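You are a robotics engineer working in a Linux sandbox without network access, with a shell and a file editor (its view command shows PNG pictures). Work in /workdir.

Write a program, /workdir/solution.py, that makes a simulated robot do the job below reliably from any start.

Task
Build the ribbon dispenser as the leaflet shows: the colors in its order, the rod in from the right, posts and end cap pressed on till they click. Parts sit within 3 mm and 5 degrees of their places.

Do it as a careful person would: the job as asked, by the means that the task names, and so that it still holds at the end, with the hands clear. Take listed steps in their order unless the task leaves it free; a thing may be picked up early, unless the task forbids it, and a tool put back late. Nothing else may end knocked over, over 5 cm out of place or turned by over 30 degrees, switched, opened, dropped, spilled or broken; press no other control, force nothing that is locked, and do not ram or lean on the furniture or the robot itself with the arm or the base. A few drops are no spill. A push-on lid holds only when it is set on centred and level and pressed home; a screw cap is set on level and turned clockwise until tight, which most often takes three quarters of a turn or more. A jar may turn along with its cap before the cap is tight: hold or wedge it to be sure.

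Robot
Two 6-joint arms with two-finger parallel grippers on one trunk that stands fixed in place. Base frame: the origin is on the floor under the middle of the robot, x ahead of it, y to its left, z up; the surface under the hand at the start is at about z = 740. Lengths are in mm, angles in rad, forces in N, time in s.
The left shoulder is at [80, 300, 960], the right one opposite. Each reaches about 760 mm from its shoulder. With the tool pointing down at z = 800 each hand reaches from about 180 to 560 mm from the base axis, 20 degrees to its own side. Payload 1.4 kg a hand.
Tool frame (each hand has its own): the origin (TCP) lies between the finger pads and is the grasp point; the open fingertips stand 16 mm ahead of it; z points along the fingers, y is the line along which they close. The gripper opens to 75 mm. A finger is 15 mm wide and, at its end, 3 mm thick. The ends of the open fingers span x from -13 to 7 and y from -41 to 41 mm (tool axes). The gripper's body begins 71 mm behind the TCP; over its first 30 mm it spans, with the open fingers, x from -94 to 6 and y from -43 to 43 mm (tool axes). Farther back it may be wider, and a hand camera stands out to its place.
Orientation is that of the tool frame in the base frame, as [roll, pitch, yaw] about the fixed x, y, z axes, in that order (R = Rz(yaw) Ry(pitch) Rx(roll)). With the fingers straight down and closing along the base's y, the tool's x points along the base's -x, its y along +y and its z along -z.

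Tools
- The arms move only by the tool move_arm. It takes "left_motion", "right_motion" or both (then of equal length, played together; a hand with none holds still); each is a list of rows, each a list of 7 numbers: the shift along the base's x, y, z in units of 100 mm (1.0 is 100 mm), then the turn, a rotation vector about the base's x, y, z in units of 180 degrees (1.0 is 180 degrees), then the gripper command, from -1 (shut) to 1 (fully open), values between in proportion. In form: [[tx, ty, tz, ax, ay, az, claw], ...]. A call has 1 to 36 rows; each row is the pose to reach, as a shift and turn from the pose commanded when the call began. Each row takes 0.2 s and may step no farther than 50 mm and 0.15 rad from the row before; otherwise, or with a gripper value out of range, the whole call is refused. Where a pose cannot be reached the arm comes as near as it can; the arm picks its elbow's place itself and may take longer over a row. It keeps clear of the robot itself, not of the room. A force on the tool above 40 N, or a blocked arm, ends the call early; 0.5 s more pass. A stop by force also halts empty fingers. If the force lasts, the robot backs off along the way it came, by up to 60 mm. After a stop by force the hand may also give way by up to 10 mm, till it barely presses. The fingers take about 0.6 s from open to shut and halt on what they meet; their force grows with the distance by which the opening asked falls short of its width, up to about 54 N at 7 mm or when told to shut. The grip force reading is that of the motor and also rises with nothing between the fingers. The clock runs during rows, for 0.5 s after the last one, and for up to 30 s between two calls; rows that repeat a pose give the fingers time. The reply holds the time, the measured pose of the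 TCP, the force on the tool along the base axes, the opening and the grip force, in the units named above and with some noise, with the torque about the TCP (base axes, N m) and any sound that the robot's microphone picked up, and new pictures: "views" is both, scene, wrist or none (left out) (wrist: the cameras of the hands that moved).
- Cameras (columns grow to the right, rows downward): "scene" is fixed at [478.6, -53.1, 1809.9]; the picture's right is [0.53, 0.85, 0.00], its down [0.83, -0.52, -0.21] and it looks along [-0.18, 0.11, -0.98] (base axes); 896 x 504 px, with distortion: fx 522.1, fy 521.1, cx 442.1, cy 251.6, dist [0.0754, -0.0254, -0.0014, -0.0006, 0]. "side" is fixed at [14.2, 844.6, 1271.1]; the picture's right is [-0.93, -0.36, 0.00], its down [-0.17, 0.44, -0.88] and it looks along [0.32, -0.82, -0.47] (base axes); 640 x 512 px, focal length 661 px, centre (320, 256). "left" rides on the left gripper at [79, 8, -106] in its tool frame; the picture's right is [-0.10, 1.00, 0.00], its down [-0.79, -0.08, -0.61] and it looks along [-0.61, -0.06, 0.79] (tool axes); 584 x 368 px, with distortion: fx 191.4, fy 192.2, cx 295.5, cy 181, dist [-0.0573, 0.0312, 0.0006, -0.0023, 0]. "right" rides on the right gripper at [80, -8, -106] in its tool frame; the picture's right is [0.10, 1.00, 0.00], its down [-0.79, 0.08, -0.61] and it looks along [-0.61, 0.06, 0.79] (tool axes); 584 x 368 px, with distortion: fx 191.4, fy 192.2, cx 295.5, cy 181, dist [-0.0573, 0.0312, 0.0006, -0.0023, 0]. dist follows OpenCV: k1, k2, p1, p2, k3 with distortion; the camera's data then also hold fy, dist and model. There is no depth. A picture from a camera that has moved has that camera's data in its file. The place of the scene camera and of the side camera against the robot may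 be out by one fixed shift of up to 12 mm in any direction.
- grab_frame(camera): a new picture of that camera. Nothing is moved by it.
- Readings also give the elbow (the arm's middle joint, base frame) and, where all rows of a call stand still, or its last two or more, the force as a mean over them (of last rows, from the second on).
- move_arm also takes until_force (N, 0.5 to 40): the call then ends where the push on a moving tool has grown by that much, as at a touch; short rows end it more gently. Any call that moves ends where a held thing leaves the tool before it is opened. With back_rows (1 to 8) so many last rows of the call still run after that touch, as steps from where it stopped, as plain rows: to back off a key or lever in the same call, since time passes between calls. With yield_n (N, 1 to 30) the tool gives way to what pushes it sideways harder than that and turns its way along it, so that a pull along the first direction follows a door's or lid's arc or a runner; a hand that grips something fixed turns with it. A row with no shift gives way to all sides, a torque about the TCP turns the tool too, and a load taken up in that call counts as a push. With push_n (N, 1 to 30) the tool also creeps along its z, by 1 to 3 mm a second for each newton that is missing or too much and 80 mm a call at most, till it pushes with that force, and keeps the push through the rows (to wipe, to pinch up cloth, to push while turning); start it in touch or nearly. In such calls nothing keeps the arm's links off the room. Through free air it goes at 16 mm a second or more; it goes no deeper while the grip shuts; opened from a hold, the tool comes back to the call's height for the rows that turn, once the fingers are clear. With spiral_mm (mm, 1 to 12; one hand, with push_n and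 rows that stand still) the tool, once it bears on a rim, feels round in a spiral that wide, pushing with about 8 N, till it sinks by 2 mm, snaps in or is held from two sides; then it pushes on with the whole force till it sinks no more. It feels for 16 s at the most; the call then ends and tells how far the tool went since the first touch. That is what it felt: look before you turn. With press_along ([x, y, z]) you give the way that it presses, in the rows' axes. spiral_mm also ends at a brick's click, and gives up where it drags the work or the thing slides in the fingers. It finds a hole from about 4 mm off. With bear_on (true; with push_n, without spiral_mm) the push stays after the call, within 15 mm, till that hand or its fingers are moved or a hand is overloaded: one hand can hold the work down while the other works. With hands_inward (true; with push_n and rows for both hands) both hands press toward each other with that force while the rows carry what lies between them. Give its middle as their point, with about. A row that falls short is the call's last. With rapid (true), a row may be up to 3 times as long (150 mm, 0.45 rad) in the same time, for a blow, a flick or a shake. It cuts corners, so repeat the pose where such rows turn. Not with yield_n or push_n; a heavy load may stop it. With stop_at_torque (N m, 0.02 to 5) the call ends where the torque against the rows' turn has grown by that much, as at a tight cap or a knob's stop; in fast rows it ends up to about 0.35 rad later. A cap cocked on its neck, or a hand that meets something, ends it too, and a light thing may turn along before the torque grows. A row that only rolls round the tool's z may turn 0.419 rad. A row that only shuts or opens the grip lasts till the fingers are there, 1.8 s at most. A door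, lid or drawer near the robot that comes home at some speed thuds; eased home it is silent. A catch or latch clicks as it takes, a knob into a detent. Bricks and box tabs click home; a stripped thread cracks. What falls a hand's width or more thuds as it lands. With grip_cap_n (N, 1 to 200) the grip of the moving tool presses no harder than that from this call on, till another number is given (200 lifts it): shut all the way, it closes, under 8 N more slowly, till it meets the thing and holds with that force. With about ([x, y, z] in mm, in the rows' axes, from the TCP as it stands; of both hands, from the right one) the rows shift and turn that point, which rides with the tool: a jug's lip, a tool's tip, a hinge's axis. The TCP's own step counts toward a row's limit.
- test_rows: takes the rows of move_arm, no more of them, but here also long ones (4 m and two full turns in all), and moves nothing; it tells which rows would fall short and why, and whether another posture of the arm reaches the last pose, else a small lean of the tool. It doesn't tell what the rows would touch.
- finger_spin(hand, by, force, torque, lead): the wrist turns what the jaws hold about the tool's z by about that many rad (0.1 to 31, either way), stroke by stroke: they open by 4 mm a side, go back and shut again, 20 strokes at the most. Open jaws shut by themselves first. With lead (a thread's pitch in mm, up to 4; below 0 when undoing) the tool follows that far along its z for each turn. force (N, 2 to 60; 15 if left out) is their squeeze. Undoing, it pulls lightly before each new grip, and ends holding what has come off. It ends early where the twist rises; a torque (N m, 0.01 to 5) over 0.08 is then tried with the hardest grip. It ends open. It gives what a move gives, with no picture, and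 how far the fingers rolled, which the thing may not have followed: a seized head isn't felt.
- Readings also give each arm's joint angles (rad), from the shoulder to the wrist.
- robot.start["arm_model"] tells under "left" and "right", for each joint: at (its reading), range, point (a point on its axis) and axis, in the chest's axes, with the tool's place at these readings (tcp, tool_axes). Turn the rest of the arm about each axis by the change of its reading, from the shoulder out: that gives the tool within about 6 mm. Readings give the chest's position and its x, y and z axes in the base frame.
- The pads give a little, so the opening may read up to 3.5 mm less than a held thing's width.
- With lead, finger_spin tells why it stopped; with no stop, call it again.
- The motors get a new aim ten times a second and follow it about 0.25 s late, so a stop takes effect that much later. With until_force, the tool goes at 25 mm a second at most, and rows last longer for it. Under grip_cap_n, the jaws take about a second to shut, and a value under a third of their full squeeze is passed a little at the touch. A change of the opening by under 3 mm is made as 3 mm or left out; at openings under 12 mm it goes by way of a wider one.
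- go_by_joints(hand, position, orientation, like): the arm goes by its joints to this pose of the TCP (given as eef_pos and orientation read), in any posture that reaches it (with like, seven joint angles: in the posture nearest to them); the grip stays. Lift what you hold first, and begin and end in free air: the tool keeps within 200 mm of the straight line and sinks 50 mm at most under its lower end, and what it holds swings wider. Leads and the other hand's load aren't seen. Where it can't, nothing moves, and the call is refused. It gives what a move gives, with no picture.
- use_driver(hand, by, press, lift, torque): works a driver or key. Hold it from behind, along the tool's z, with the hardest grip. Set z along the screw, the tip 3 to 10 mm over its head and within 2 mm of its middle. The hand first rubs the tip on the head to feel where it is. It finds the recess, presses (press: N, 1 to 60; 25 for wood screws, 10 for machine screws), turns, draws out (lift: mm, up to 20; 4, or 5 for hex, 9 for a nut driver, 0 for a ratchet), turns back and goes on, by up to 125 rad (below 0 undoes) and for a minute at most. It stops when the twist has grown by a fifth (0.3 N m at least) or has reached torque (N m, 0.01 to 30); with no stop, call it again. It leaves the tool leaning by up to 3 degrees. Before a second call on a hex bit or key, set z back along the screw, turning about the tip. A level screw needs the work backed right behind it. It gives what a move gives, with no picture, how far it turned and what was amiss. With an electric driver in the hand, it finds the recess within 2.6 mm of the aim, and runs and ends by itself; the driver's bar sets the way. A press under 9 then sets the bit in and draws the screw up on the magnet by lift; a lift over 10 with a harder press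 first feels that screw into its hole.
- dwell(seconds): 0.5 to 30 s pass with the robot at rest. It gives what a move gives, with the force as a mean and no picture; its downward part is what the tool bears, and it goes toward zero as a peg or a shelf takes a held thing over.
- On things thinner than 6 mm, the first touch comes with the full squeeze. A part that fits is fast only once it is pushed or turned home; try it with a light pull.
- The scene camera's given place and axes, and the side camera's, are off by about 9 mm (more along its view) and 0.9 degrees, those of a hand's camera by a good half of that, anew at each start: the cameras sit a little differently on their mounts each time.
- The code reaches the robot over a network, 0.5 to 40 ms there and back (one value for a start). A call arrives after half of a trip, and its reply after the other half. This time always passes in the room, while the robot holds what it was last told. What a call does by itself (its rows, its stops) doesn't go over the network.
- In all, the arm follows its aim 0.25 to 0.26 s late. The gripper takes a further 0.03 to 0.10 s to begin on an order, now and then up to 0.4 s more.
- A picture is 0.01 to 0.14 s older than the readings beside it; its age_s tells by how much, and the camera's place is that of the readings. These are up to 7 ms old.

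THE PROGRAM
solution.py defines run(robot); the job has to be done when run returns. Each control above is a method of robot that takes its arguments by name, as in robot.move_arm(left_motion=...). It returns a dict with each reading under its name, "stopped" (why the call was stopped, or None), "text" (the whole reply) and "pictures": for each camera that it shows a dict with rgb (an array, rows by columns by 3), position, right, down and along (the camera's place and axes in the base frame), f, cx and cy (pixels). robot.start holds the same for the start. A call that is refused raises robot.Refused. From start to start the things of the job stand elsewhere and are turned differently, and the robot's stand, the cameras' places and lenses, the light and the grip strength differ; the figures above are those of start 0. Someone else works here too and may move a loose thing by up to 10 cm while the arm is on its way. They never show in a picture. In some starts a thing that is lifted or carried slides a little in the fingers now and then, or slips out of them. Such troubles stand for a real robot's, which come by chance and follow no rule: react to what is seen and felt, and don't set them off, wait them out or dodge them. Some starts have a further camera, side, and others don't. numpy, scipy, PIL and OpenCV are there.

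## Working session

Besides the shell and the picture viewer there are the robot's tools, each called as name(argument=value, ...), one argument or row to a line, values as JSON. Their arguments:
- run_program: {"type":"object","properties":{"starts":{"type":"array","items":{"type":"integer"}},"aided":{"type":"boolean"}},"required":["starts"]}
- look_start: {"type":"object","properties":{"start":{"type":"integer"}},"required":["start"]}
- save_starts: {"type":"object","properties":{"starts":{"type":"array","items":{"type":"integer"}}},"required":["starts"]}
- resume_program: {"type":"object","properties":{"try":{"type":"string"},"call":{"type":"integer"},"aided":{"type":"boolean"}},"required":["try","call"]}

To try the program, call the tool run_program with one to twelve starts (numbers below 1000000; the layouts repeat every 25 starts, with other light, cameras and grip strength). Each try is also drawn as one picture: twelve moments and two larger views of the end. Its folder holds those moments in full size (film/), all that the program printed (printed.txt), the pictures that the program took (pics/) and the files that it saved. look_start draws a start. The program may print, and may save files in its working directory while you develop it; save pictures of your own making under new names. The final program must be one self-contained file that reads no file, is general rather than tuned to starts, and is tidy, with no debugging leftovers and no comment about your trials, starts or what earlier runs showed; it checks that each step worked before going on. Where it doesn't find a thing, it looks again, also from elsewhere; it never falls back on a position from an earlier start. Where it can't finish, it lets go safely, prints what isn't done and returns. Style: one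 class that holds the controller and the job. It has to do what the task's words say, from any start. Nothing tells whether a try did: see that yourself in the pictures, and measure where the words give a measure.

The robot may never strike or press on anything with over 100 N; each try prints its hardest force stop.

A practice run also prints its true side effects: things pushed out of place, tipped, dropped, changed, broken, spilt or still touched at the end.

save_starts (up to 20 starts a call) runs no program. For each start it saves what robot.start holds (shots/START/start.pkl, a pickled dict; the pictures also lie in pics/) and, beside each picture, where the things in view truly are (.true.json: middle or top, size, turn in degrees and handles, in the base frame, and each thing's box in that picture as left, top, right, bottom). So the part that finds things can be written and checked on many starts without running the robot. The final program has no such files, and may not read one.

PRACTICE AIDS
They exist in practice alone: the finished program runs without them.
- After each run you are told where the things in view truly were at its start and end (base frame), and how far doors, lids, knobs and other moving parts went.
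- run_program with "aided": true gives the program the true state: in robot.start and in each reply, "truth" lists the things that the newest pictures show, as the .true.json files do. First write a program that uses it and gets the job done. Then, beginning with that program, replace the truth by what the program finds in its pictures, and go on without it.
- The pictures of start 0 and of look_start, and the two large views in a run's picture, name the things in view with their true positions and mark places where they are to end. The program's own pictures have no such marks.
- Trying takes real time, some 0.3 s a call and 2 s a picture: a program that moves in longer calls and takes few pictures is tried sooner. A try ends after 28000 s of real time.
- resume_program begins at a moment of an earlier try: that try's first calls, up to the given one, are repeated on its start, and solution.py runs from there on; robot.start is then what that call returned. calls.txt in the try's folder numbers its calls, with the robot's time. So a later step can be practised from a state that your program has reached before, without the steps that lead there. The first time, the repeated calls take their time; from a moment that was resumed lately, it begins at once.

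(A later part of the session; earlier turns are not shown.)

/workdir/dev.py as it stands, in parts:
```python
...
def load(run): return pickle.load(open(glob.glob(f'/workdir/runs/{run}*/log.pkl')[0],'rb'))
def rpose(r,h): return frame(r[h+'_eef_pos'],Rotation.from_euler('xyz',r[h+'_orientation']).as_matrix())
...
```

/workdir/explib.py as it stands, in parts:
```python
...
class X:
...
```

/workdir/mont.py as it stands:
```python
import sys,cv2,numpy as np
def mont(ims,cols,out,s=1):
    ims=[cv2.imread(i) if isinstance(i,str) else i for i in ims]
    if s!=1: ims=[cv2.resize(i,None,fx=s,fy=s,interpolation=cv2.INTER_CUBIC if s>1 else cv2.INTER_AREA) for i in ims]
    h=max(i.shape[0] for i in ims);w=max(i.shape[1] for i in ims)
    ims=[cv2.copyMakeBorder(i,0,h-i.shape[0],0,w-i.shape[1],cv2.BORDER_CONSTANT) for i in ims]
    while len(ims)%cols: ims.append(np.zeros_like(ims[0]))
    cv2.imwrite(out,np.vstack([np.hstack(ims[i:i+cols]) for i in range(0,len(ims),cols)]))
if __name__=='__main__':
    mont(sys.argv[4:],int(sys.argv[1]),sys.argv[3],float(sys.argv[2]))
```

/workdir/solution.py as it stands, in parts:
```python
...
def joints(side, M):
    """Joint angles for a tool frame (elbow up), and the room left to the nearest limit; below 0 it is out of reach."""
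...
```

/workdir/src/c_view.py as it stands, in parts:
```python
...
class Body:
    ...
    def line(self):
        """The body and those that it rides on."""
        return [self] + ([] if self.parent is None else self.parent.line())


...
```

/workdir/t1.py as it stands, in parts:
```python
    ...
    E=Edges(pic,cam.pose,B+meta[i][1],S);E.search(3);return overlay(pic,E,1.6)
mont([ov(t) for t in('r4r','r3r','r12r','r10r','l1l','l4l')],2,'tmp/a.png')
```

run_program(
  starts=[0,2,3,8,10,12],
  aided=true,
)

```text
start 0: the program ran to its end; ended at 304 s after 261 calls; force stops 0; side effects: none; picture: runs/004_start0/film.png
truly, at the start (base frame, mm): dispenser base middle [324.0, 21.0, 758.0], turned -7.0 degrees; white divider middle [262.0, 417.0, 779.0], turned -79.0 degrees; white divider middle [271.0, 371.0, 779.0], turned -79.0 degrees; white divider middle [280.0, 326.0, 779.0], turned -79.0 degrees; white divider middle [289.0, 281.0, 779.0], turned -79.0 degrees; white divider middle [298.0, 236.0, 779.0], turned -79.0 degrees; pink ribbon spool middle [400.0, 318.0, 776.0], turned 11.0 degrees; green ribbon spool middle [413.0, 255.0, 776.0], turned 11.0 degrees; yellow ribbon spool middle [375.0, 443.0, 776.0], turned 11.0 degrees; purple ribbon spool middle [388.0, 380.0, 776.0], turned 11.0 degrees; spool rod middle [441.0, -265.0, 764.0], turned -174.0 degrees; dark guide bar middle [375.0, -270.0, 760.0], turned -84.0 degrees; rod end cap middle [307.0, -352.0, 759.0], turned 6.0 degrees; brass guide post middle [273.0, -201.0, 756.0], turned 145.0 degrees; brass guide post middle [306.0, -282.0, 756.0], turned -117.0 degrees; spool board middle [334.0, 337.0, 750.0], turned -79.0 degrees
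truly, at the end (base frame, mm): dispenser base middle [324.0, 21.0, 758.0], turned -7.0 degrees; white divider middle [262.0, 417.0, 779.0], turned -79.0 degrees; white divider middle [271.0, 371.0, 779.0], turned -79.0 degrees; white divider middle [280.0, 326.0, 779.0], turned -79.0 degrees; white divider middle [289.0, 281.0, 779.0], turned -79.0 degrees; white divider middle [298.0, 236.0, 779.0], turned -79.0 degrees; pink ribbon spool middle [400.0, 318.0, 776.0], turned 11.0 degrees; green ribbon spool middle [413.0, 255.0, 776.0], turned 11.0 degrees; yellow ribbon spool middle [375.0, 443.0, 776.0], turned 11.0 degrees; purple ribbon spool middle [388.0, 380.0, 776.0], turned 11.0 degrees; spool rod middle [441.0, -265.0, 764.0], turned -174.0 degrees; dark guide bar middle [375.0, -270.0, 760.0], turned -84.0 degrees; rod end cap middle [307.0, -352.0, 759.0], turned 6.0 degrees; brass guide post middle [273.0, -201.0, 756.0], turned 145.0 degrees; brass guide post middle [306.0, -282.0, 756.0], turned -117.0 degrees; spool board middle [334.0, 337.0, 750.0], turned -79.0 degrees
.7   0.08] F [0.0, -0.4, 0.3] w 75.0 0.0 
l17 left t 133.7 err [1.25 0.7  0.9 ] [0.27 0.01 0.52] F [0.2, -0.1, 0.0] w 7.8 0.1 
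l18 left t 139.2 err [0.78 2.63 2.33] [ 0.23 -0.59 -0.08] F [-0.7, -0.5, -0.2] w 18.9 0.0 
l19 left t 142.6 err [ 2.12 -1.5   3.62] [-0.26 -0.27 -0.18] F [1.2, -0.7, 1.1] w 74.7 0.2 
l20 left t 146.5 err [ 5.17 -0.19  5.74] [ 0.15 -0.83  0.51] F [0.6, 0.2, 0.3] w 18.6 0.2 
l21 left t 151.0 err [ 2.4  -0.35  6.16] [-0.69 -0.37  0.42] F [-0.2, 0.4, 0.9] w 60.5 0.0 
r0 right t 200.1 err [-0.53 -1.1   3.94] [0.15 0.13 0.14] F [-1.6, 0.3, -0.1] w 60.1 0.0 
r1 right t 205.9 err [-2.02  0.18  3.53] [-0.11 -0.45  0.02] F [-0.7, -0.3, 0.9] w 75.0 0.1 
r2 right t 209.8 err [2.97 1.75 3.53] [ 0.1  -0.31  0.48] F [-0.7, -0.2, 1.0] w 75.0 0.0 
r3 right t 214.4 err [ 4.4  -0.72  5.6 ] [ 0.08 -0.65  0.43] F [1.4, 1.1, -0.2] w 7.8 0.1 
r4 right t 220.2 err [0.98 1.22 4.5 ] [ 0.48 -0.61  0.05] F [0.6, 0.2, 0.0] w 75.0 0.0 
r5 right t 224.3 err [ 2.9  -0.22  3.29] [-0.11 -0.39  0.15] F [0.0, 0.1, 0.1] w 60.1 0.0 
r6 right t 228.1 err [ 1.45 -0.47  4.98] [-0.09 -0.61 -0.27] F [-0.5, 0.8, 1.3] w 75.0 0.1 
r7 right t 232.6 err [-0.15  0.78  4.85] [ 0.49 -0.12 -0.37] F [-0.8, 0.3, -0.6] w 38.1 0.0 
r8 right t 237.6 err [0.1  0.29 5.22] [-0.24 -0.55  0.14] F [-1.1, -0.2, 0.5] w 75.0 0.0 
r9 right t 243.7 err [0.14 0.43 2.43] [ 0.06 -0.36  0.03] F [-0.1, 0.2, 0.2] w 75.0 0.0 
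r10 right t 247.7 err [ 3.42 -3.    6.59] [ 0.47 -0.58 -0.14] F [0.1, -0.2, 0.9] w 38.1 0.1 
r11 right t 251.6 err [0.98 1.85 5.2 ] [-0.54 -0.42  0.1 ] F [-0.3, -0.2, 0.1] w 75.0 0.0 
r12 right t 258.0 err [ 0.33 -0.47  3.55] [-0.03 -0.68  0.41] F [0.0, 0.3, 1.2] w 75.0 0.1 
r13 right t 263.5 err [ 1.41 -0.7   5.74] [ 0.32 -0.47 -0.53] F [-0.7, 0.6, 0.5] w 18.6 0.1 
r14 right t 268.1 err [ 2.36 -0.83  7.35] [ 0.51 -0.54  0.3 ] F [0.0, 0.3, 0.4] w 74.7 0.1 
r15 right t 273.1 err [1.02 0.92 5.81] [ 0.28 -0.66 -0.06] F [0.5, -0.8, 0.1] w 74.7 0.2 
r16 right t 277.4 err [-0.28  2.54  3.83] [ 0.21 -0.01  0.62] F [-0.1, 0.3, 1.6] w 59.8 0.1 
r17 right t 283.8 err [ 0.57 -0.77  2.28] [-0.02 -0.15 -0.26] F [-0.8, 1.0, 0.8] w 59.8 0.1 
r18 right t 288.3 err [ 0.76 -0.63  2.6 ] [ 0.36 -0.5  -0.04] F [0.4, -0.4, 0.8] w 74.7 0.0 
r19 right t 292.5 err [1.68 0.52 2.58] [-0.22 -0.29 -0.01] F [-0.1, -0.6, 0.6] w 18.9 0.3 
r20 right t 295.6 err [1.29 2.13 6.02] [ 0.47 -0.34  0.09] F [0.3, -0.3, 1.1] w 75.0 0.1 
r21 right t 302.2 err [1.62 0.61 4.8 ] [-0.08 -0.46  0.39] F [0.1, 0.1, 0.9] w 75.0 0.1

start 2: the program ran to its end; ended at 313 s after 261 calls; force stops 0; side effects: none; picture: runs/004_start2/film.png
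truly, at the start (base frame, mm): dispenser base middle [420.0, -26.0, 758.0], turned -28.0 degrees; white divider middle [353.0, 377.0, 779.0], turned -103.0 degrees; white divider middle [343.0, 332.0, 779.0], turned -103.0 degrees; white divider middle [332.0, 288.0, 779.0], turned -103.0 degrees; white divider middle [322.0, 243.0, 779.0], turned -103.0 degrees; white divider middle [312.0, 198.0, 779.0], turned -103.0 degrees; pink ribbon spool middle [438.0, 230.0, 776.0], turned -13.0 degrees; green ribbon spool middle [424.0, 168.0, 776.0], turned -13.0 degrees; yellow ribbon spool middle [467.0, 355.0, 776.0], turned -13.0 degrees; purple ribbon spool middle [453.0, 293.0, 776.0], turned -13.0 degrees; spool rod middle [515.0, -312.0, 764.0], turned 176.0 degrees; dark guide bar middle [450.0, -306.0, 760.0], turned -94.0 degrees; rod end cap middle [369.0, -375.0, 759.0], turned -5.0 degrees; brass guide post middle [381.0, -220.0, 763.0], turned 86.0 degrees; brass guide post middle [361.0, -285.0, 756.0], turned 5.0 degrees; spool board middle [386.0, 275.0, 750.0], turned -103.0 degrees
truly, at the end (base frame, mm): dispenser base middle [420.0, -26.0, 758.0], turned -28.0 degrees; white divider middle [353.0, 377.0, 779.0], turned -103.0 degrees; white divider middle [343.0, 332.0, 779.0], turned -103.0 degrees; white divider middle [332.0, 288.0, 779.0], turned -103.0 degrees; white divider middle [322.0, 243.0, 779.0], turned -103.0 degrees; white divider middle [312.0, 198.0, 779.0], turned -103.0 degrees; pink ribbon spool middle [438.0, 230.0, 776.0], turned -13.0 degrees; green ribbon spool middle [424.0, 168.0, 776.0], turned -13.0 degrees; yellow ribbon spool middle [467.0, 355.0, 776.0], turned -13.0 degrees; purple ribbon spool middle [453.0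, 293.0, 776.0], turned -13.0 degrees; spool rod middle [515.0, -312.0, 764.0], turned 176.0 degrees; dark guide bar middle [450.0, -306.0, 760.0], turned -94.0 degrees; rod end cap middle [369.0, -375.0, 759.0], turned -5.0 degrees; brass guide post middle [381.0, -220.0, 763.0], turned 86.0 degrees; brass guide post middle [361.0, -285.0, 756.0], turned 5.0 degrees; spool board middle [386.0, 275.0, 750.0], turned -103.0 degrees
68  0.12 -0.21] F [0.1, 0.5, -0.2] w 19.2 0.1 
l17 left t 131.3 err [ 1.05 -2.09  4.06] [-0.18 -0.6   0.01] F [0.1, -0.6, -0.2] w 75.0 0.1 
l18 left t 137.5 err [-1.36 -0.27 -3.15] [-0.49  0.79  0.7 ] F [0.8, -0.9, -0.8] w 6.6 0.1 
l19 left t 140.5 err [2.17 1.55 5.38] [ 0.17 -0.85  0.48] F [0.7, -0.6, 0.5] w 75.0 0.1 
l20 left t 144.4 err [ 1.17 -0.68  5.76] [ 0.13 -0.69 -0.63] F [-0.7, -0.2, 0.2] w 38.0 0.1 
l21 left t 147.5 err [ 1.25 -1.49  4.37] [-0.38 -0.46 -0.12] F [0.9, 0.6, 1.0] w 38.0 0.0 
r0 right t 199.8 err [2.13 0.02 5.84] [-0.18 -0.55  0.01] F [-0.6, 0.8, 1.3] w 18.9 0.2 
r1 right t 206.6 err [ 1.75 -1.84  2.92] [-0.05 -0.76 -0.05] F [0.2, -0.1, 0.6] w 18.9 0.0 
r2 right t 212.1 err [2.83 1.77 7.45] [ 0.37 -1.04  0.  ] F [-0.5, 0.5, 0.4] w 74.8 0.2 
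r3 right t 217.1 err [0.65 1.75 4.4 ] [ 0.42 -0.61  0.49] F [0.0, 0.3, 0.3] w 18.7 0.0 
r4 right t 222.5 err [ 0.54 -1.47  1.09] [-0.07 -0.16 -0.47] F [1.0, 0.2, 0.4] w 37.7 0.2 
r5 right t 227.9 err [1.31 0.54 3.42] [ 0.18 -0.5   0.46] F [-1.0, 0.2, 0.2] w 59.7 0.0 
r6 right t 232.9 err [ 2.14 -1.76  5.35] [-0.45 -0.59 -0.43] F [1.2, -0.2, 0.0] w 74.8 0.1 
r7 right t 236.5 err [2.72 0.91 7.29] [ 0.62 -0.97 -0.25] F [0.2, 0.5, 0.5] w 59.7 0.0 
r8 right t 243.5 err [ 1.39 -0.73  3.29] [-0.61 -0.26  0.27] F [-0.1, -1.2, -0.3] w 8.3 0.1 
r9 right t 248.7 err [0.54 0.11 4.69] [ 0.29 -0.59 -0.25] F [0.5, 0.1, 0.5] w 18.3 0.0 
r10 right t 254.3 err [0.8  1.08 5.86] [ 0.7  -0.05 -0.21] F [0.1, 0.2, 0.0] w 37.3 0.1 
r11 right t 258.6 err [-0.91 -1.19  0.82] [-0.37 -0.59  0.23] F [0.6, 0.5, -0.3] w 75.0 0.0 
r12 right t 264.0 err [1.62 1.11 2.44] [ 0.36 -0.29 -0.1 ] F [0.5, 0.0, 0.6] w 18.9 0.1 
r13 right t 269.8 err [2.15 0.33 5.58] [-0.53 -0.81  0.51] F [-0.5, 0.5, 0.2] w 38.0 0.1 
r14 right t 276.0 err [0.61 0.36 1.94] [ 0.44 -0.13 -0.48] F [0.7, 0.8, -0.1] w 7.7 0.1 
r15 right t 279.4 err [-0.04  1.01  5.43] [ 0.71 -0.31 -0.09] F [-0.6, -0.3, -0.3] w 7.7 0.1 
r16 right t 282.8 err [1.43 1.21 3.61] [-0.31 -0.41  0.64] F [0.1, 0.7, -0.3] w 59.9 0.0 
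r17 right t 288.3 err [-0.39 -0.5  -4.68] [-0.25  0.84  0.34] F [0.8, 0.0, 0.6] w 74.9 0.0 
r18 right t 295.1 err [ 1.35 -0.53  6.25] [ 0.4  -0.77 -0.47] F [-0.4, -1.0, -0.2] w 74.9 0.0 
r19 right t 299.3 err [1.3  0.77 6.39] [ 0.91 -0.07  0.15] F [-0.7, -0.4, -0.1] w 74.9 0.2 
r20 right t 305.5 err [ 0.4  -0.15 -0.97] [-0.25  0.38  0.29] F [0.9, -0.1, 1.0] w 59.9 0.1 
r21 right t 310.5 err [1.83 0.96 4.84] [ 0.84 -0.86 -0.32] F [-0.4, 0.1, 0.9] w 38.0 0.1

start 3: the program ran to its end; ended at 310 s after 261 calls; force stops 0; side effects: none; picture: runs/004_start3/film.png
truly, at the start (base frame, mm): dispenser base middle [348.0, -13.0, 758.0], turned -165.0 degrees; white divider middle [258.0, 431.0, 779.0], turned -89.0 degrees; white divider middle [259.0, 385.0, 779.0], turned -89.0 degrees; white divider middle [260.0, 339.0, 779.0], turned -89.0 degrees; white divider middle [261.0, 293.0, 779.0], turned -89.0 degrees; white divider middle [263.0, 247.0, 779.0], turned -89.0 degrees; pink ribbon spool middle [377.0, 310.0, 776.0], turned 1.0 degrees; green ribbon spool middle [379.0, 246.0, 776.0], turned 1.0 degrees; yellow ribbon spool middle [374.0, 438.0, 776.0], turned 1.0 degrees; purple ribbon spool middle [375.0, 374.0, 776.0], turned 1.0 degrees; spool rod middle [433.0, -279.0, 764.0], turned -179.0 degrees; dark guide bar middle [367.0, -279.0, 760.0], turned -89.0 degrees; rod end cap middle [293.0, -355.0, 759.0], turned 1.0 degrees; brass guide post middle [267.0, -227.0, 756.0], turned -12.0 degrees; brass guide post middle [289.0, -250.0, 756.0], turned 37.0 degrees; spool board middle [315.0, 340.0, 750.0], turned -89.0 degrees
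truly, at the end (base frame, mm): dispenser base middle [348.0, -13.0, 758.0], turned -165.0 degrees; white divider middle [258.0, 431.0, 779.0], turned -89.0 degrees; white divider middle [259.0, 385.0, 779.0], turned -89.0 degrees; white divider middle [260.0, 339.0, 779.0], turned -89.0 degrees; white divider middle [261.0, 293.0, 779.0], turned -89.0 degrees; white divider middle [263.0, 247.0, 779.0], turned -89.0 degrees; pink ribbon spool middle [377.0, 310.0, 776.0], turned 1.0 degrees; green ribbon spool middle [379.0, 246.0, 776.0], turned 1.0 degrees; yellow ribbon spool middle [374.0, 438.0, 776.0], turned 1.0 degrees; purple ribbon spool middle [375.0, 374.0, 776.0], turned 1.0 degrees; spool rod middle [433.0, -279.0, 764.0], turned -179.0 degrees; dark guide bar middle [367.0, -279.0, 760.0], turned -89.0 degrees; rod end cap middle [293.0, -355.0, 759.0], turned 1.0 degrees; brass guide post middle [267.0, -227.0, 756.0], turned -12.0 degrees; brass guide post middle [289.0, -250.0, 756.0], turned 37.0 degrees; spool board middle [315.0, 340.0, 750.0], turned -89.0 degrees
  1.  ] [-0.33 -0.42 -0.59] F [-0.3, 0.0, -0.4] w 7.8 0.1 
l17 left t 136.2 err [ 1.79 -0.4   4.74] [-0.24 -0.66  0.22] F [-0.4, 0.5, -0.1] w 74.9 0.0 
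l18 left t 141.8 err [-0.02 -1.93  2.34] [-0.64 -0.5   0.28] F [-0.3, -0.3, 0.1] w 37.8 0.1 
l19 left t 146.2 err [2.24 1.21 6.63] [-0.22 -0.82 -0.03] F [-0.2, 0.1, 0.5] w 8.2 0.0 
l20 left t 151.2 err [ 0.61 -2.07  4.98] [-0.65 -0.17 -0.12] F [0.0, 0.4, -0.3] w 8.2 0.1 
l21 left t 156.2 err [0.74 0.1  2.16] [ 0.72 -0.4   0.25] F [0.2, 0.2, 0.0] w 8.2 0.0 
r0 right t 207.6 err [2.42 1.57 3.87] [-0.13 -0.57 -0.08] F [0.6, 0.2, -0.3] w 18.3 0.0 
r1 right t 211.4 err [ 2.68 -0.92  4.98] [-0.03 -0.74 -0.39] F [0.5, 0.7, 1.4] w 74.9 0.0 
r2 right t 216.0 err [0.88 0.76 5.31] [ 0.89 -0.48 -0.24] F [1.4, -0.4, 0.3] w 60.1 0.0 
r3 right t 219.7 err [ 1.84 -0.49  5.79] [-0.03 -0.81 -0.39] F [0.4, -0.3, 0.4] w 74.9 0.0 
r4 right t 225.3 err [2.18 0.98 5.36] [ 0.12 -0.59  0.07] F [0.2, 0.6, 0.7] w 37.8 0.1 
r5 right t 230.3 err [ 0.74 -0.36  1.54] [-0.54 -0.19 -0.18] F [-0.2, -0.5, -0.1] w 60.1 0.0 
r6 right t 234.7 err [ 1.03 -0.81  3.62] [-0.74 -0.29  0.17] F [0.0, 0.2, 0.7] w 18.3 0.1 
r7 right t 239.8 err [1.69 0.19 3.49] [ 0.32 -0.8  -0.57] F [-0.5, -0.5, 0.3] w 60.1 0.0 
r8 right t 246.2 err [ 2.42 -0.37  7.53] [ 0.29 -0.74 -0.59] F [0.6, -0.8, 0.3] w 8.2 0.0 
r9 right t 251.4 err [1.05 0.03 4.65] [-0.37 -0.73  0.37] F [0.2, -0.2, 0.9] w 37.8 0.1 
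r10 right t 255.0 err [0.64 1.89 4.48] [ 0.46 -0.63  0.18] F [-0.2, 0.3, 1.1] w 19.1 0.1 
r11 right t 259.8 err [1.9  2.18 4.26] [ 0.78 -0.2  -0.38] F [-0.6, 0.3, 0.9] w 60.1 0.1 
r12 right t 263.9 err [0.75 0.82 4.97] [-0.31 -0.73  0.51] F [-0.3, -0.4, 0.4] w 6.6 0.2 
r13 right t 267.4 err [0.41 1.92 3.18] [ 0.36 -0.4   0.09] F [-0.6, 0.6, -0.4] w 74.9 0.0 
r14 right t 272.7 err [0.7  2.34 3.49] [ 0.27 -0.41  0.41] F [0.1, -0.2, 0.2] w 18.7 0.1 
r15 right t 278.5 err [0.83 1.5  7.86] [ 0.77 -0.29 -0.33] F [0.7, -0.4, 0.1] w 74.9 0.1 
r16 right t 284.9 err [ 0.94 -0.4   5.56] [-0.39 -0.8   0.28] F [-0.7, 0.6, 0.3] w 7.0 0.2 
r17 right t 289.2 err [ 2.14 -0.79  3.23] [-0.02 -0.78 -0.35] F [0.7, 0.2, 1.0] w 74.9 0.1 
r18 right t 292.9 err [0.48 0.62 4.83] [ 0.45 -0.58 -0.47] F [-0.2, 0.1, 0.1] w 7.0 0.0 
r19 right t 296.9 err [ 2.09 -1.55  2.52] [-0.53 -0.45 -0.44] F [-0.3, 0.4, 0.3] w 60.1 0.0 
r20 right t 303.9 err [2.1  0.34 4.52] [ 0.17 -0.63  0.08] F [-1.7, 0.0, 0.2] w 8.2 0.1 
r21 right t 307.7 err [0.55 0.92 4.45] [ 0.09 -0.49 -0.03] F [-0.1, 0.1, 0.6] w 8.2 0.1

start 8: the program ran to its end; ended at 317 s after 261 calls; force stops 0; side effects: none; picture: runs/004_start8/film.png
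truly, at the start (base frame, mm): dispenser base middle [360.0, 51.0, 758.0], turned 89.0 degrees; white divider middle [291.0, 472.0, 779.0], turned -85.0 degrees; white divider middle [296.0, 426.0, 779.0], turned -85.0 degrees; white divider middle [300.0, 380.0, 779.0], turned -85.0 degrees; white divider middle [304.0, 334.0, 779.0], turned -85.0 degrees; white divider middle [309.0, 289.0, 779.0], turned -85.0 degrees; pink ribbon spool middle [419.0, 359.0, 776.0], turned 5.0 degrees; green ribbon spool middle [425.0, 296.0, 776.0], turned 5.0 degrees; yellow ribbon spool middle [406.0, 487.0, 776.0], turned 5.0 degrees; purple ribbon spool middle [412.0, 423.0, 776.0], turned 5.0 degrees; spool rod middle [479.0, -227.0, 764.0], turned 177.0 degrees; dark guide bar middle [414.0, -222.0, 760.0], turned -93.0 degrees; rod end cap middle [334.0, -293.0, 759.0], turned -3.0 degrees; brass guide post middle [310.0, -131.0, 756.0], turned -23.0 degrees; brass guide post middle [327.0, -238.0, 756.0], turned -147.0 degrees; spool board middle [355.0, 386.0, 750.0], turned -85.0 degrees
truly, at the end (base frame, mm): dispenser base middle [360.0, 51.0, 758.0], turned 89.0 degrees; white divider middle [291.0, 472.0, 779.0], turned -85.0 degrees; white divider middle [296.0, 426.0, 779.0], turned -85.0 degrees; white divider middle [300.0, 380.0, 779.0], turned -85.0 degrees; white divider middle [304.0, 334.0, 779.0], turned -85.0 degrees; white divider middle [309.0, 289.0, 779.0], turned -85.0 degrees; pink ribbon spool middle [419.0, 359.0, 776.0], turned 5.0 degrees; green ribbon spool middle [425.0, 296.0, 776.0], turned 5.0 degrees; yellow ribbon spool middle [406.0, 487.0, 776.0], turned 5.0 degrees; purple ribbon spool middle [412.0, 423.0, 776.0], turned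 5.0 degrees; spool rod middle [479.0, -227.0, 764.0], turned 177.0 degrees; dark guide bar middle [414.0, -222.0, 760.0], turned -93.0 degrees; rod end cap middle [334.0, -293.0, 759.0], turned -3.0 degrees; brass guide post middle [310.0, -131.0, 756.0], turned -23.0 degrees; brass guide post middle [327.0, -238.0, 756.0], turned -147.0 degrees; spool board middle [355.0, 386.0, 750.0], turned -85.0 degrees
  0.27  0.43] F [0.7, 0.7, -1.4] w 75.0 0.1 
l17 left t 134.9 err [ 2.52 -0.06  7.39] [-0.17 -0.88 -0.04] F [0.2, 0.6, 0.0] w 6.7 0.0 
l18 left t 139.8 err [-0.89  0.72  5.86] [ 0.54 -0.47  0.3 ] F [0.8, 0.1, -0.6] w 18.7 0.0 
l19 left t 145.8 err [-0.29  0.38  0.92] [-0.5   0.14  0.57] F [0.7, 0.0, 0.3] w 60.2 0.0 
l20 left t 150.5 err [ 1.25 -2.02  4.63] [-0.13 -0.54 -0.46] F [-0.1, 0.2, 1.3] w 37.3 0.1 
l21 left t 155.3 err [ 0.31 -1.43  5.9 ] [-0.67 -0.51  0.34] F [-1.1, 0.2, 0.0] w 37.3 0.0 
r0 right t 207.3 err [ 1.6  -1.65  3.47] [-0.58 -0.31  0.24] F [0.5, 0.6, 0.4] w 75.0 0.1 
r1 right t 210.9 err [ 1.11 -2.4   2.01] [-0.53 -0.84  0.09] F [-0.6, 0.2, 0.4] w 60.0 0.0 
r2 right t 217.4 err [2.22 2.25 4.42] [ 0.79 -0.42 -0.47] F [0.1, -0.3, -0.3] w 75.0 0.0 
r3 right t 223.8 err [1.1  1.06 4.38] [-0.44 -0.55  0.21] F [0.9, -0.6, 0.7] w 38.0 0.0 
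r4 right t 229.1 err [1.74 0.61 9.44] [ 0.65 -0.5  -0.51] F [0.3, -0.4, -0.4] w 75.0 0.1 
r5 right t 234.3 err [0.9  0.55 4.6 ] [-0.11 -0.89  0.49] F [1.0, 0.7, 0.3] w 60.0 0.1 
r6 right t 241.2 err [1.13 2.81 5.32] [ 0.89 -0.5  -0.28] F [1.1, 0.0, 0.0] w 75.0 0.1 
r7 right t 246.0 err [1.08 2.63 4.13] [ 0.25 -0.53 -0.05] F [-0.3, 0.1, 0.0] w 6.7 0.1 
r8 right t 249.9 err [2.35 1.53 5.47] [ 0.14 -0.83 -0.03] F [-0.4, 0.6, -0.2] w 75.0 0.0 
r9 right t 253.1 err [ 2.53 -0.88  5.72] [ 0.33 -0.6   0.16] F [-1.3, -0.4, 0.1] w 60.0 0.0 
r10 right t 258.6 err [ 2.59 -1.17  8.17] [ 0.38 -0.97  0.05] F [0.6, -0.8, 1.2] w 18.8 0.0 
r11 right t 264.5 err [-0.98  2.31 -3.8 ] [-0.14  0.66 -0.28] F [0.5, 0.7, -0.7] w 74.6 0.0 
r12 right t 270.9 err [0.31 0.6  4.5 ] [-0.45 -0.75  0.43] F [0.6, -0.3, 0.5] w 74.6 0.0 
r13 right t 275.2 err [0.71 0.17 3.52] [ 0.34 -0.71 -0.1 ] F [-0.6, -0.4, 0.0] w 37.6 0.1 
r14 right t 280.7 err [3.3  1.68 7.58] [ 0.64 -0.67 -0.49] F [-0.3, -1.4, 0.0] w 59.6 0.1 
r15 right t 285.4 err [-0.2   1.66  4.94] [ 0.62 -0.63 -0.22] F [0.2, 0.0, -0.7] w 59.6 0.1 
r16 right t 289.6 err [2.25 2.86 6.06] [ 0.26 -0.88  0.31] F [-0.6, 0.2, 0.0] w 7.6 0.1 
r17 right t 294.3 err [1.78 0.77 4.56] [ 0.7  -0.4  -0.38] F [-0.1, 0.4, 0.0] w 7.6 0.1 
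r18 right t 301.3 err [ 1.64 -0.02  3.7 ] [ 0.28 -0.69  0.03] F [0.1, 0.0, -0.1] w 74.5 0.0 
r19 right t 305.6 err [-0.61  1.78  5.5 ] [-0.13 -0.3  -0.11] F [-0.1, 0.1, -0.2] w 18.6 0.0 
r20 right t 310.8 err [2.64 1.74 4.81] [ 0.16 -0.65  0.09] F [-0.6, 0.9, -0.4] w 74.9 0.1 
r21 right t 314.5 err [ 1.28 -0.18  5.91] [ 0.51 -0.95  0.21] F [0.6, 0.3, 0.4] w 19.1 0.0

start 10: the program ran to its end; ended at 298 s after 261 calls; force stops 0; side effects: none; picture: runs/004_start10/film.png
truly, at the start (base frame, mm): dispenser base middle [481.0, 60.0, 758.0], turned 23.0 degrees; white divider middle [345.0, 468.0, 779.0], turned -89.0 degrees; white divider middle [345.0, 422.0, 779.0], turned -89.0 degrees; white divider middle [346.0, 376.0, 779.0], turned -89.0 degrees; white divider middle [347.0, 330.0, 779.0], turned -89.0 degrees; white divider middle [348.0, 284.0, 779.0], turned -89.0 degrees; pink ribbon spool middle [462.0, 346.0, 776.0], turned 1.0 degrees; green ribbon spool middle [463.0, 282.0, 776.0], turned 1.0 degrees; yellow ribbon spool middle [460.0, 474.0, 776.0], turned 1.0 degrees; purple ribbon spool middle [461.0, 410.0, 776.0], turned 1.0 degrees; spool rod middle [566.0, -215.0, 764.0], turned 178.0 degrees; dark guide bar middle [500.0, -211.0, 760.0], turned -92.0 degrees; rod end cap middle [421.0, -282.0, 759.0], turned -3.0 degrees; brass guide post middle [429.0, -150.0, 756.0], turned 23.0 degrees; brass guide post middle [422.0, -217.0, 756.0], turned -40.0 degrees; spool board middle [401.0, 377.0, 750.0], turned -89.0 degrees
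truly, at the end (base frame, mm): dispenser base middle [481.0, 60.0, 758.0], turned 23.0 degrees; white divider middle [345.0, 468.0, 779.0], turned -89.0 degrees; white divider middle [345.0, 422.0, 779.0], turned -89.0 degrees; white divider middle [346.0, 376.0, 779.0], turned -89.0 degrees; white divider middle [347.0, 330.0, 779.0], turned -89.0 degrees; white divider middle [348.0, 284.0, 779.0], turned -89.0 degrees; pink ribbon spool middle [462.0, 346.0, 776.0], turned 1.0 degrees; green ribbon spool middle [463.0, 282.0, 776.0], turned 1.0 degrees; yellow ribbon spool middle [460.0, 474.0, 776.0], turned 1.0 degrees; purple ribbon spool middle [461.0, 410.0, 776.0], turned 1.0 degrees; spool rod middle [566.0, -215.0, 764.0], turned 178.0 degrees; dark guide bar middle [500.0, -211.0, 760.0], turned -92.0 degrees; rod end cap middle [421.0, -282.0, 759.0], turned -3.0 degrees; brass guide post middle [429.0, -150.0, 756.0], turned 23.0 degrees; brass guide post middle [422.0, -217.0, 756.0], turned -40.0 degrees; spool board middle [401.0, 377.0, 750.0], turned -89.0 degrees
1  -0.32  0.07] F [0.3, -0.1, -0.7] w 38.1 0.0 
l17 left t 127.9 err [-0.49  0.66  7.8 ] [ 0.31 -0.93 -0.08] F [0.3, -0.9, 0.7] w 38.1 0.1 
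l18 left t 132.7 err [-1.23  2.75  5.04] [0.56 0.08 0.19] F [0.0, -0.4, 0.4] w 18.9 0.1 
l19 left t 137.3 err [ 1.22 -0.62  3.94] [-0.4  -0.68 -0.26] F [-0.7, -0.1, 0.3] w 59.8 0.0 
l20 left t 140.2 err [-0.87  1.22  2.39] [ 0.05 -0.45 -0.22] F [-1.3, 1.0, -0.4] w 74.9 0.1 
l21 left t 144.4 err [1.83 3.78 6.12] [ 0.13 -0.79  0.41] F [0.8, -0.2, 0.4] w 74.9 0.1 
r0 right t 195.4 err [2.12 0.86 5.37] [ 0.37 -0.84  0.08] F [-0.2, 0.0, 1.3] w 18.6 0.1 
r1 right t 199.1 err [1.94 0.98 5.78] [ 0.   -0.93  0.55] F [1.0, 0.4, -0.7] w 74.6 0.1 
r2 right t 204.6 err [-0.69  1.15 -2.19] [0.07 0.5  0.37] F [0.0, -0.2, 0.4] w 74.6 0.2 
r3 right t 209.6 err [ 1.61 -2.54  6.27] [-0.42 -0.58 -0.22] F [-0.4, 0.0, 1.4] w 59.5 0.0 
r4 right t 213.3 err [ 2.2  -0.18  5.83] [ 0.12 -0.6  -0.15] F [0.0, 0.0, 0.7] w 74.6 0.0 
r5 right t 219.1 err [3.52 1.69 7.68] [ 0.95 -0.57 -0.26] F [0.1, -0.2, -0.1] w 74.6 0.0 
r6 right t 223.8 err [1.12 1.27 0.22] [0.2  0.36 0.37] F [0.5, 1.0, 0.0] w 7.0 0.1 
r7 right t 228.7 err [1.85 1.76 8.94] [ 0.43 -0.22  0.41] F [-0.4, -0.2, 0.3] w 18.9 0.1 
r8 right t 233.1 err [1.06 1.48 6.78] [-0.02 -0.95  0.22] F [0.2, 0.8, -0.3] w 59.8 0.1 
r9 right t 236.8 err [ 2.58 -1.55  5.57] [-0.72 -0.96 -0.09] F [0.3, -0.2, 0.6] w 74.6 0.1 
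r10 right t 242.2 err [2.01 0.04 3.48] [ 0.43 -0.51 -0.24] F [0.4, -0.6, -0.3] w 19.2 0.0 
r11 right t 246.4 err [ 0.83 -0.32  6.23] [ 0.79 -0.74 -0.63] F [-0.3, -0.8, 1.0] w 60.2 0.0 
r12 right t 249.6 err [-0.23 -0.88 -0.78] [-0.06  0.48  0.1 ] F [0.2, 0.2, 0.7] w 19.2 0.0 
r13 right t 254.2 err [ 1.84 -0.11  9.28] [ 0.34 -0.98 -0.11] F [0.4, -0.3, -0.4] w 60.2 0.0 
r14 right t 258.2 err [ 2.63 -1.86  7.51] [ 0.03 -0.81 -0.08] F [0.2, 0.2, 0.0] w 74.9 0.0 
r15 right t 263.5 err [1.69 0.5  7.42] [ 0.63 -0.64 -0.37] F [0.5, 0.1, 0.3] w 38.1 0.1 
r16 right t 270.9 err [1.39 0.75 6.04] [-0.18 -0.99  0.47] F [0.1, -0.3, 0.1] w 8.0 0.1 
r17 right t 275.4 err [1.54 1.78 6.11] [ 0.15 -0.78 -0.35] F [0.5, 0.4, 0.4] w 74.6 0.1 
r18 right t 279.5 err [2.26 1.78 4.99] [-0.35 -0.67  0.5 ] F [-0.4, -1.2, 1.8] w 59.5 0.1 
r19 right t 286.1 err [-1.27 -0.76 -0.74] [-0.24  0.27 -0.53] F [1.0, -0.4, 0.5] w 74.6 0.1 
r20 right t 290.3 err [-0.19  1.91  6.13] [ 1.07 -0.5  -0.55] F [-0.7, -0.1, 1.2] w 37.8 0.3 
r21 right t 295.8 err [ 0.35  0.24 -4.22] [-0.47  0.66  0.25] F [0.9, 1.0, -0.2] w 37.8 0.1

start 12: the program ran to its end; ended at 317 s after 261 calls; force stops 0; side effects: none; picture: runs/004_start12/film.png
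truly, at the start (base frame, mm): dispenser base middle [348.0, 60.0, 758.0], turned 133.0 degrees; white divider middle [322.0, 479.0, 779.0], turned -86.0 degrees; white divider middle [325.0, 433.0, 779.0], turned -86.0 degrees; white divider middle [328.0, 387.0, 779.0], turned -86.0 degrees; white divider middle [331.0, 342.0, 779.0], turned -86.0 degrees; white divider middle [334.0, 296.0, 779.0], turned -86.0 degrees; pink ribbon spool middle [446.0, 363.0, 776.0], turned 4.0 degrees; green ribbon spool middle [450.0, 299.0, 776.0], turned 4.0 degrees; yellow ribbon spool middle [437.0, 491.0, 776.0], turned 4.0 degrees; purple ribbon spool middle [442.0, 427.0, 776.0], turned 4.0 degrees; spool rod middle [488.0, -238.0, 764.0], turned -180.0 degrees; dark guide bar middle [422.0, -238.0, 760.0], turned -90.0 degrees; rod end cap middle [347.0, -313.0, 759.0], turned 0.0 degrees; brass guide post middle [347.0, -158.0, 763.0], turned 90.0 degrees; brass guide post middle [348.0, -198.0, 756.0], turned -162.0 degrees; spool board middle [383.0, 391.0, 750.0], turned -86.0 degrees
truly, at the end (base frame, mm): dispenser base middle [348.0, 60.0, 758.0], turned 133.0 degrees; white divider middle [322.0, 479.0, 779.0], turned -86.0 degrees; white divider middle [325.0, 433.0, 779.0], turned -86.0 degrees; white divider middle [328.0, 387.0, 779.0], turned -86.0 degrees; white divider middle [331.0, 342.0, 779.0], turned -86.0 degrees; white divider middle [334.0, 296.0, 779.0], turned -86.0 degrees; pink ribbon spool middle [446.0, 363.0, 776.0], turned 4.0 degrees; green ribbon spool middle [450.0, 299.0, 776.0], turned 4.0 degrees; yellow ribbon spool middle [437.0, 491.0, 776.0], turned 4.0 degrees; purple ribbon spool middle [442.0, 427.0, 776.0], turned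 4.0 degrees; spool rod middle [488.0, -238.0, 764.0], turned -180.0 degrees; dark guide bar middle [422.0, -238.0, 760.0], turned -90.0 degrees; rod end cap middle [347.0, -313.0, 759.0], turned 0.0 degrees; brass guide post middle [347.0, -158.0, 763.0], turned 90.0 degrees; brass guide post middle [348.0, -198.0, 756.0], turned -162.0 degrees; spool board middle [383.0, 391.0, 750.0], turned -86.0 degrees
 F [0.0, -0.8, 0.4] w 7.7 0.0 
l17 left t 138.7 err [-0.94 -0.23  0.08] [-0.18  0.09  0.28] F [-0.4, 1.0, -0.5] w 7.7 0.1 
l18 left t 144.2 err [ 0.41 -1.32 -1.33] [-0.31  0.37 -0.43] F [0.9, 0.5, -0.1] w 7.7 0.0 
l19 left t 150.1 err [ 0.47 -0.8   5.76] [-0.39 -0.63  0.32] F [0.2, -0.5, 0.1] w 59.5 0.0 
l20 left t 155.1 err [1.84 1.38 4.68] [ 0.51 -0.78  0.11] F [0.4, -0.1, 0.3] w 7.5 0.0 
l21 left t 159.7 err [-1.08 -2.1   4.83] [-0.68  0.17  0.23] F [0.3, -0.3, 1.1] w 18.6 0.0 
r0 right t 212.3 err [-0.88  2.89  5.32] [ 0.93 -0.    0.42] F [1.1, -0.7, 0.1] w 75.0 0.1 
r1 right t 217.6 err [ 1.76 -1.61  4.33] [-0.51 -0.69  0.06] F [-0.3, -0.3, -0.6] w 60.0 0.1 
r2 right t 222.0 err [ 1.02 -1.2   3.32] [ 0.26 -0.36  0.18] F [0.8, -0.2, 0.9] w 75.0 0.0 
r3 right t 226.0 err [-0.18  0.03  0.24] [ 0.38  0.35 -0.02] F [0.3, 0.3, -0.2] w 8.2 0.1 
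r4 right t 230.4 err [-0.24 -0.47 -3.14] [-0.41  0.4  -0.05] F [0.7, 0.4, 0.9] w 74.9 0.1 
r5 right t 234.7 err [ 0.31  0.08 -1.25] [-0.38 -0.02  0.36] F [-0.1, -0.1, 0.7] w 59.8 0.1 
r6 right t 240.1 err [-0.15  0.61 -2.14] [ 0.22  0.58 -0.39] F [1.5, -0.6, -0.3] w 18.4 0.0 
r7 right t 244.3 err [1.62 2.66 4.47] [ 0.97 -0.02  0.17] F [0.0, 0.9, -0.5] w 6.7 0.1 
r8 right t 250.3 err [ 1.48 -0.25  4.14] [-0.07 -0.28 -0.23] F [0.2, -0.2, 0.6] w 74.9 0.1 
r9 right t 256.5 err [ 1.25 -2.26  2.87] [-0.34 -0.7  -0.01] F [0.2, -0.4, 0.0] w 74.9 0.1 
r10 right t 262.9 err [1.03 0.06 5.36] [-0.08 -0.61 -0.24] F [-0.5, 0.3, 1.0] w 74.9 0.0 
r11 right t 268.7 err [-0.03  1.89  3.92] [ 0.72 -0.3   0.22] F [0.3, -0.1, 0.2] w 7.0 0.1 
r12 right t 273.8 err [2.18 0.25 4.26] [-0.38 -0.56 -0.24] F [-0.2, 0.0, 0.4] w 19.0 0.1 
r13 right t 278.6 err [2.41 0.7  5.47] [ 0.76 -0.45  0.15] F [0.5, 0.0, 0.0] w 19.0 0.0 
r14 right t 283.0 err [ 1.24 -0.25  6.78] [ 0.39 -0.76  0.06] F [0.4, -0.2, 0.0] w 60.0 0.0 
r15 right t 287.2 err [0.38 0.21 4.75] [ 0.14 -0.46 -0.18] F [-0.7, 0.7, -0.1] w 75.0 0.1 
r16 right t 291.1 err [ 0.35 -1.13  3.32] [-0.4  -0.27 -0.3 ] F [-0.4, 0.2, 0.8] w 18.9 0.1 
r17 right t 296.1 err [ 4.16 -1.46  6.41] [ 0.08 -0.75 -0.02] F [0.6, 0.4, 0.7] w 18.9 0.1 
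r18 right t 300.7 err [0.45 1.19 5.3 ] [ 0.67 -0.48  0.25] F [-0.4, 0.1, 1.0] w 37.9 0.1 
r19 right t 305.2 err [ 0.96 -0.41  5.15] [-0.69 -0.93  0.29] F [-0.3, 0.2, 0.0] w 74.9 0.0 
r20 right t 310.4 err [1.49 1.27 5.43] [ 0.95 -0.04  0.26] F [0.3, -0.5, -0.4] w 74.9 0.0 
r21 right t 315.6 err [ 1.16 -2.66  4.26] [-0.34 -0.47 -0.2 ] F [0.2, 0.8, 0.0] w 37.9 0.1
```

```bash
cd /workdir
head -60 runs/004_start0/printed.txt | sed -n 17,30p | cut -c1-600; cat > t3.py <<'E'
from dev import *
import matplotlib; matplotlib.use('Agg'); import matplotlib.pyplot as plt
S={'left':1,'right':-1}
fig,ax=plt.subplots(4,6,figsize=(18,9))
for i,(run,h) in enumerate([(a,b) for a in('004_start0','004_start10') for b in S]):
    L=load(run);F=[r for t,r in L if t[0]=='f'];n=len(F)//2;F=F[:n] if h=='left' else F[n:]
    q=np.array([joints(S[h],rpose(r,h))[0] for r in F]);qc=np.array([joints(S[h],r['cmd'][h])[0] for r in F])
    for j in range(6): ax[i,j].plot((qc[:,j]-qc[0,j])*1e3,(q[:,j]-qc[0,j])*1e3,'.-');ax[i,j].grid();ax[i,j].plot([-30,30],[-30,30],'k:')
plt.tight_layout();plt.savefig('tmp/a.png',dpi=90)
E
python3 t3.py
```

```text
right_elbow: [66.1, -299.9, 1223.9]
chest position: [-0.1, -0.1, 959.9]
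chest axes: [[1.0, -0.0001, 0.0], [0.0001, 1.0, 0.0], [0.0, 0.0, 1.0]]
right hand would fall short: row 2 (row 2: joint 4 at its end (1 is at the shoulder); short by 291.0 mm and 0.0 rad; no clear posture reaches the last pose from here)
l0 left t 51.5 err [ 1.56 -3.61  1.51] [-0.46 -0.83 -0.11] F [-1.0, -0.1, 0.0] w 38.1 0.1 
l1 left t 55.8 err [-1.24 -0.66  4.41] [-0.26 -0.27 -0.09] F [0.1, 0.2, -0.4] w 38.1 0.1 
l2 left t 60.2 err [ 1.65 -3.06  3.27] [ 0.1  -0.69  0.24] F [-0.5, -0.3, 0.4] w 38.1 0.1 
l3 left t 65.3 err [ 1.6  -0.31  3.9 ] [-0.17 -0.62  0.02] F [-0.7, 0.0, 0.0] w 8.1 0.1 
l4 left t 70.9 err [ 1.69 -1.76  7.4 ] [-0.56 -0.32  0.04] F [-1.0, 0.1, 0.2] w 18.9 0.1 
l5 left t 75.5 err [-1.37 -2.29  7.22] [-0.75 -0.52  0.01] F [-0.4, -0.3, 0.6] w 75.0 0.2 
l6 left t 81.1 err [-0.46  0.76  0.07] [ 0.04  0.27 -0.09] F [1.0, -0.8, -0.2] w 60.1 0.0 
l7 left t 85.6 err [-1.88 -0.22  1.49] [-0.8   0.04  0.26] F [0.0, -0.3, 0.1] w 38.1 0.1 
l8 left t 91.6 err [-0.16  2.    3.06] [ 0.77 -0.38 -0.57] F [0.4, 0.4, 0.4] w 75.0 0.1 
l9 left t 94.9 err [2.98 1.63 4.45] [-0.31 -1.09  0.68] F [0.4, -0.3, 0.5] w 7.8 0.0 Traceback (most recent call last):
  File "/workdir/t3.py", line 2, in <module>
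    import matplotlib; matplotlib.use('Agg'); import matplotlib.pyplot as plt
    ^^^^^^^^^^^^^^^^^
ModuleNotFoundError: No module named 'matplotlib'
```

```bash
cd /workdir; cat >> dev.py <<'E'
def plot(series,w=300,h=220,title=''):
    """series: list of (x,y[,style]) -> image"""
    im=np.full((h,w,3),255,np.uint8);X=np.concatenate([s[0] for s in series]);Y=np.concatenate([s[1] for s in series])
    x0,x1,y0,y1=X.min(),X.max()+1e-9,Y.min(),Y.max()+1e-9
    f=lambda x,y:(int(35+(x-x0)/(x1-x0)*(w-45)),int(h-20-(y-y0)/(y1-y0)*(h-40)))
    if y0<0<y1: cv2.line(im,f(x0,0),f(x1,0),(200,200,200))
    if x0<0<x1: cv2.line(im,f(0,y0),f(0,y1),(200,200,200))
    for s,c in zip(series,itertools.cycle([(200,0,0),(0,0,220),(0,150,0),(150,0,150),(0,150,200),(0,0,0)])):
        P=[f(x,y) for x,y in zip(s[0],s[1])]
        for p in P: cv2.circle(im,p,2,c,-1)
        if len(s)<3: cv2.polylines(im,[np.array(P)],False,c)
    for t,p in((f'{y1:.3g}',(0,22)),(f'{y0:.3g}',(0,h-22)),(f'{x0:.3g}',(30,h-4)),(f'{x1:.3g}',(w-40,h-4)),(title,(60,12))): cv2.putText(im,t,p,0,.38,(0,0,0))
    return im
S={'left':1,'right':-1}
E
cat > t3.py <<'E'
from dev import *
ims=[]
for i,(run,h) in enumerate([(a,b) for a in('004_start0','004_start10') for b in S]):
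    L=load(run);F=[r for t,r in L if t[0]=='f'];n=len(F)//2;F=F[:n] if h=='left' else F[n:]
    q=np.array([joints(S[h],rpose(r,h))[0] for r in F]);qc=np.array([joints(S[h],r['cmd'][h])[0] for r in F])
    for j in range(6): ims.append(plot([((qc[:,j]-qc[0,j])*1e3,(q[:,j]-qc[:,j])*1e3)],title=f'{run} {h} j{j+1}'))
mont(ims,6,'tmp/a.png')
E
python3 t3.py
```

```text
Traceback (most recent call last):
  File "/workdir/t3.py", line 4, in <module>
    L=load(run);F=[r for t,r in L if t[0]=='f'];n=len(F)//2;F=F[:n] if h=='left' else F[n:]
                                     ~^^^
IndexError: string index out of range
```

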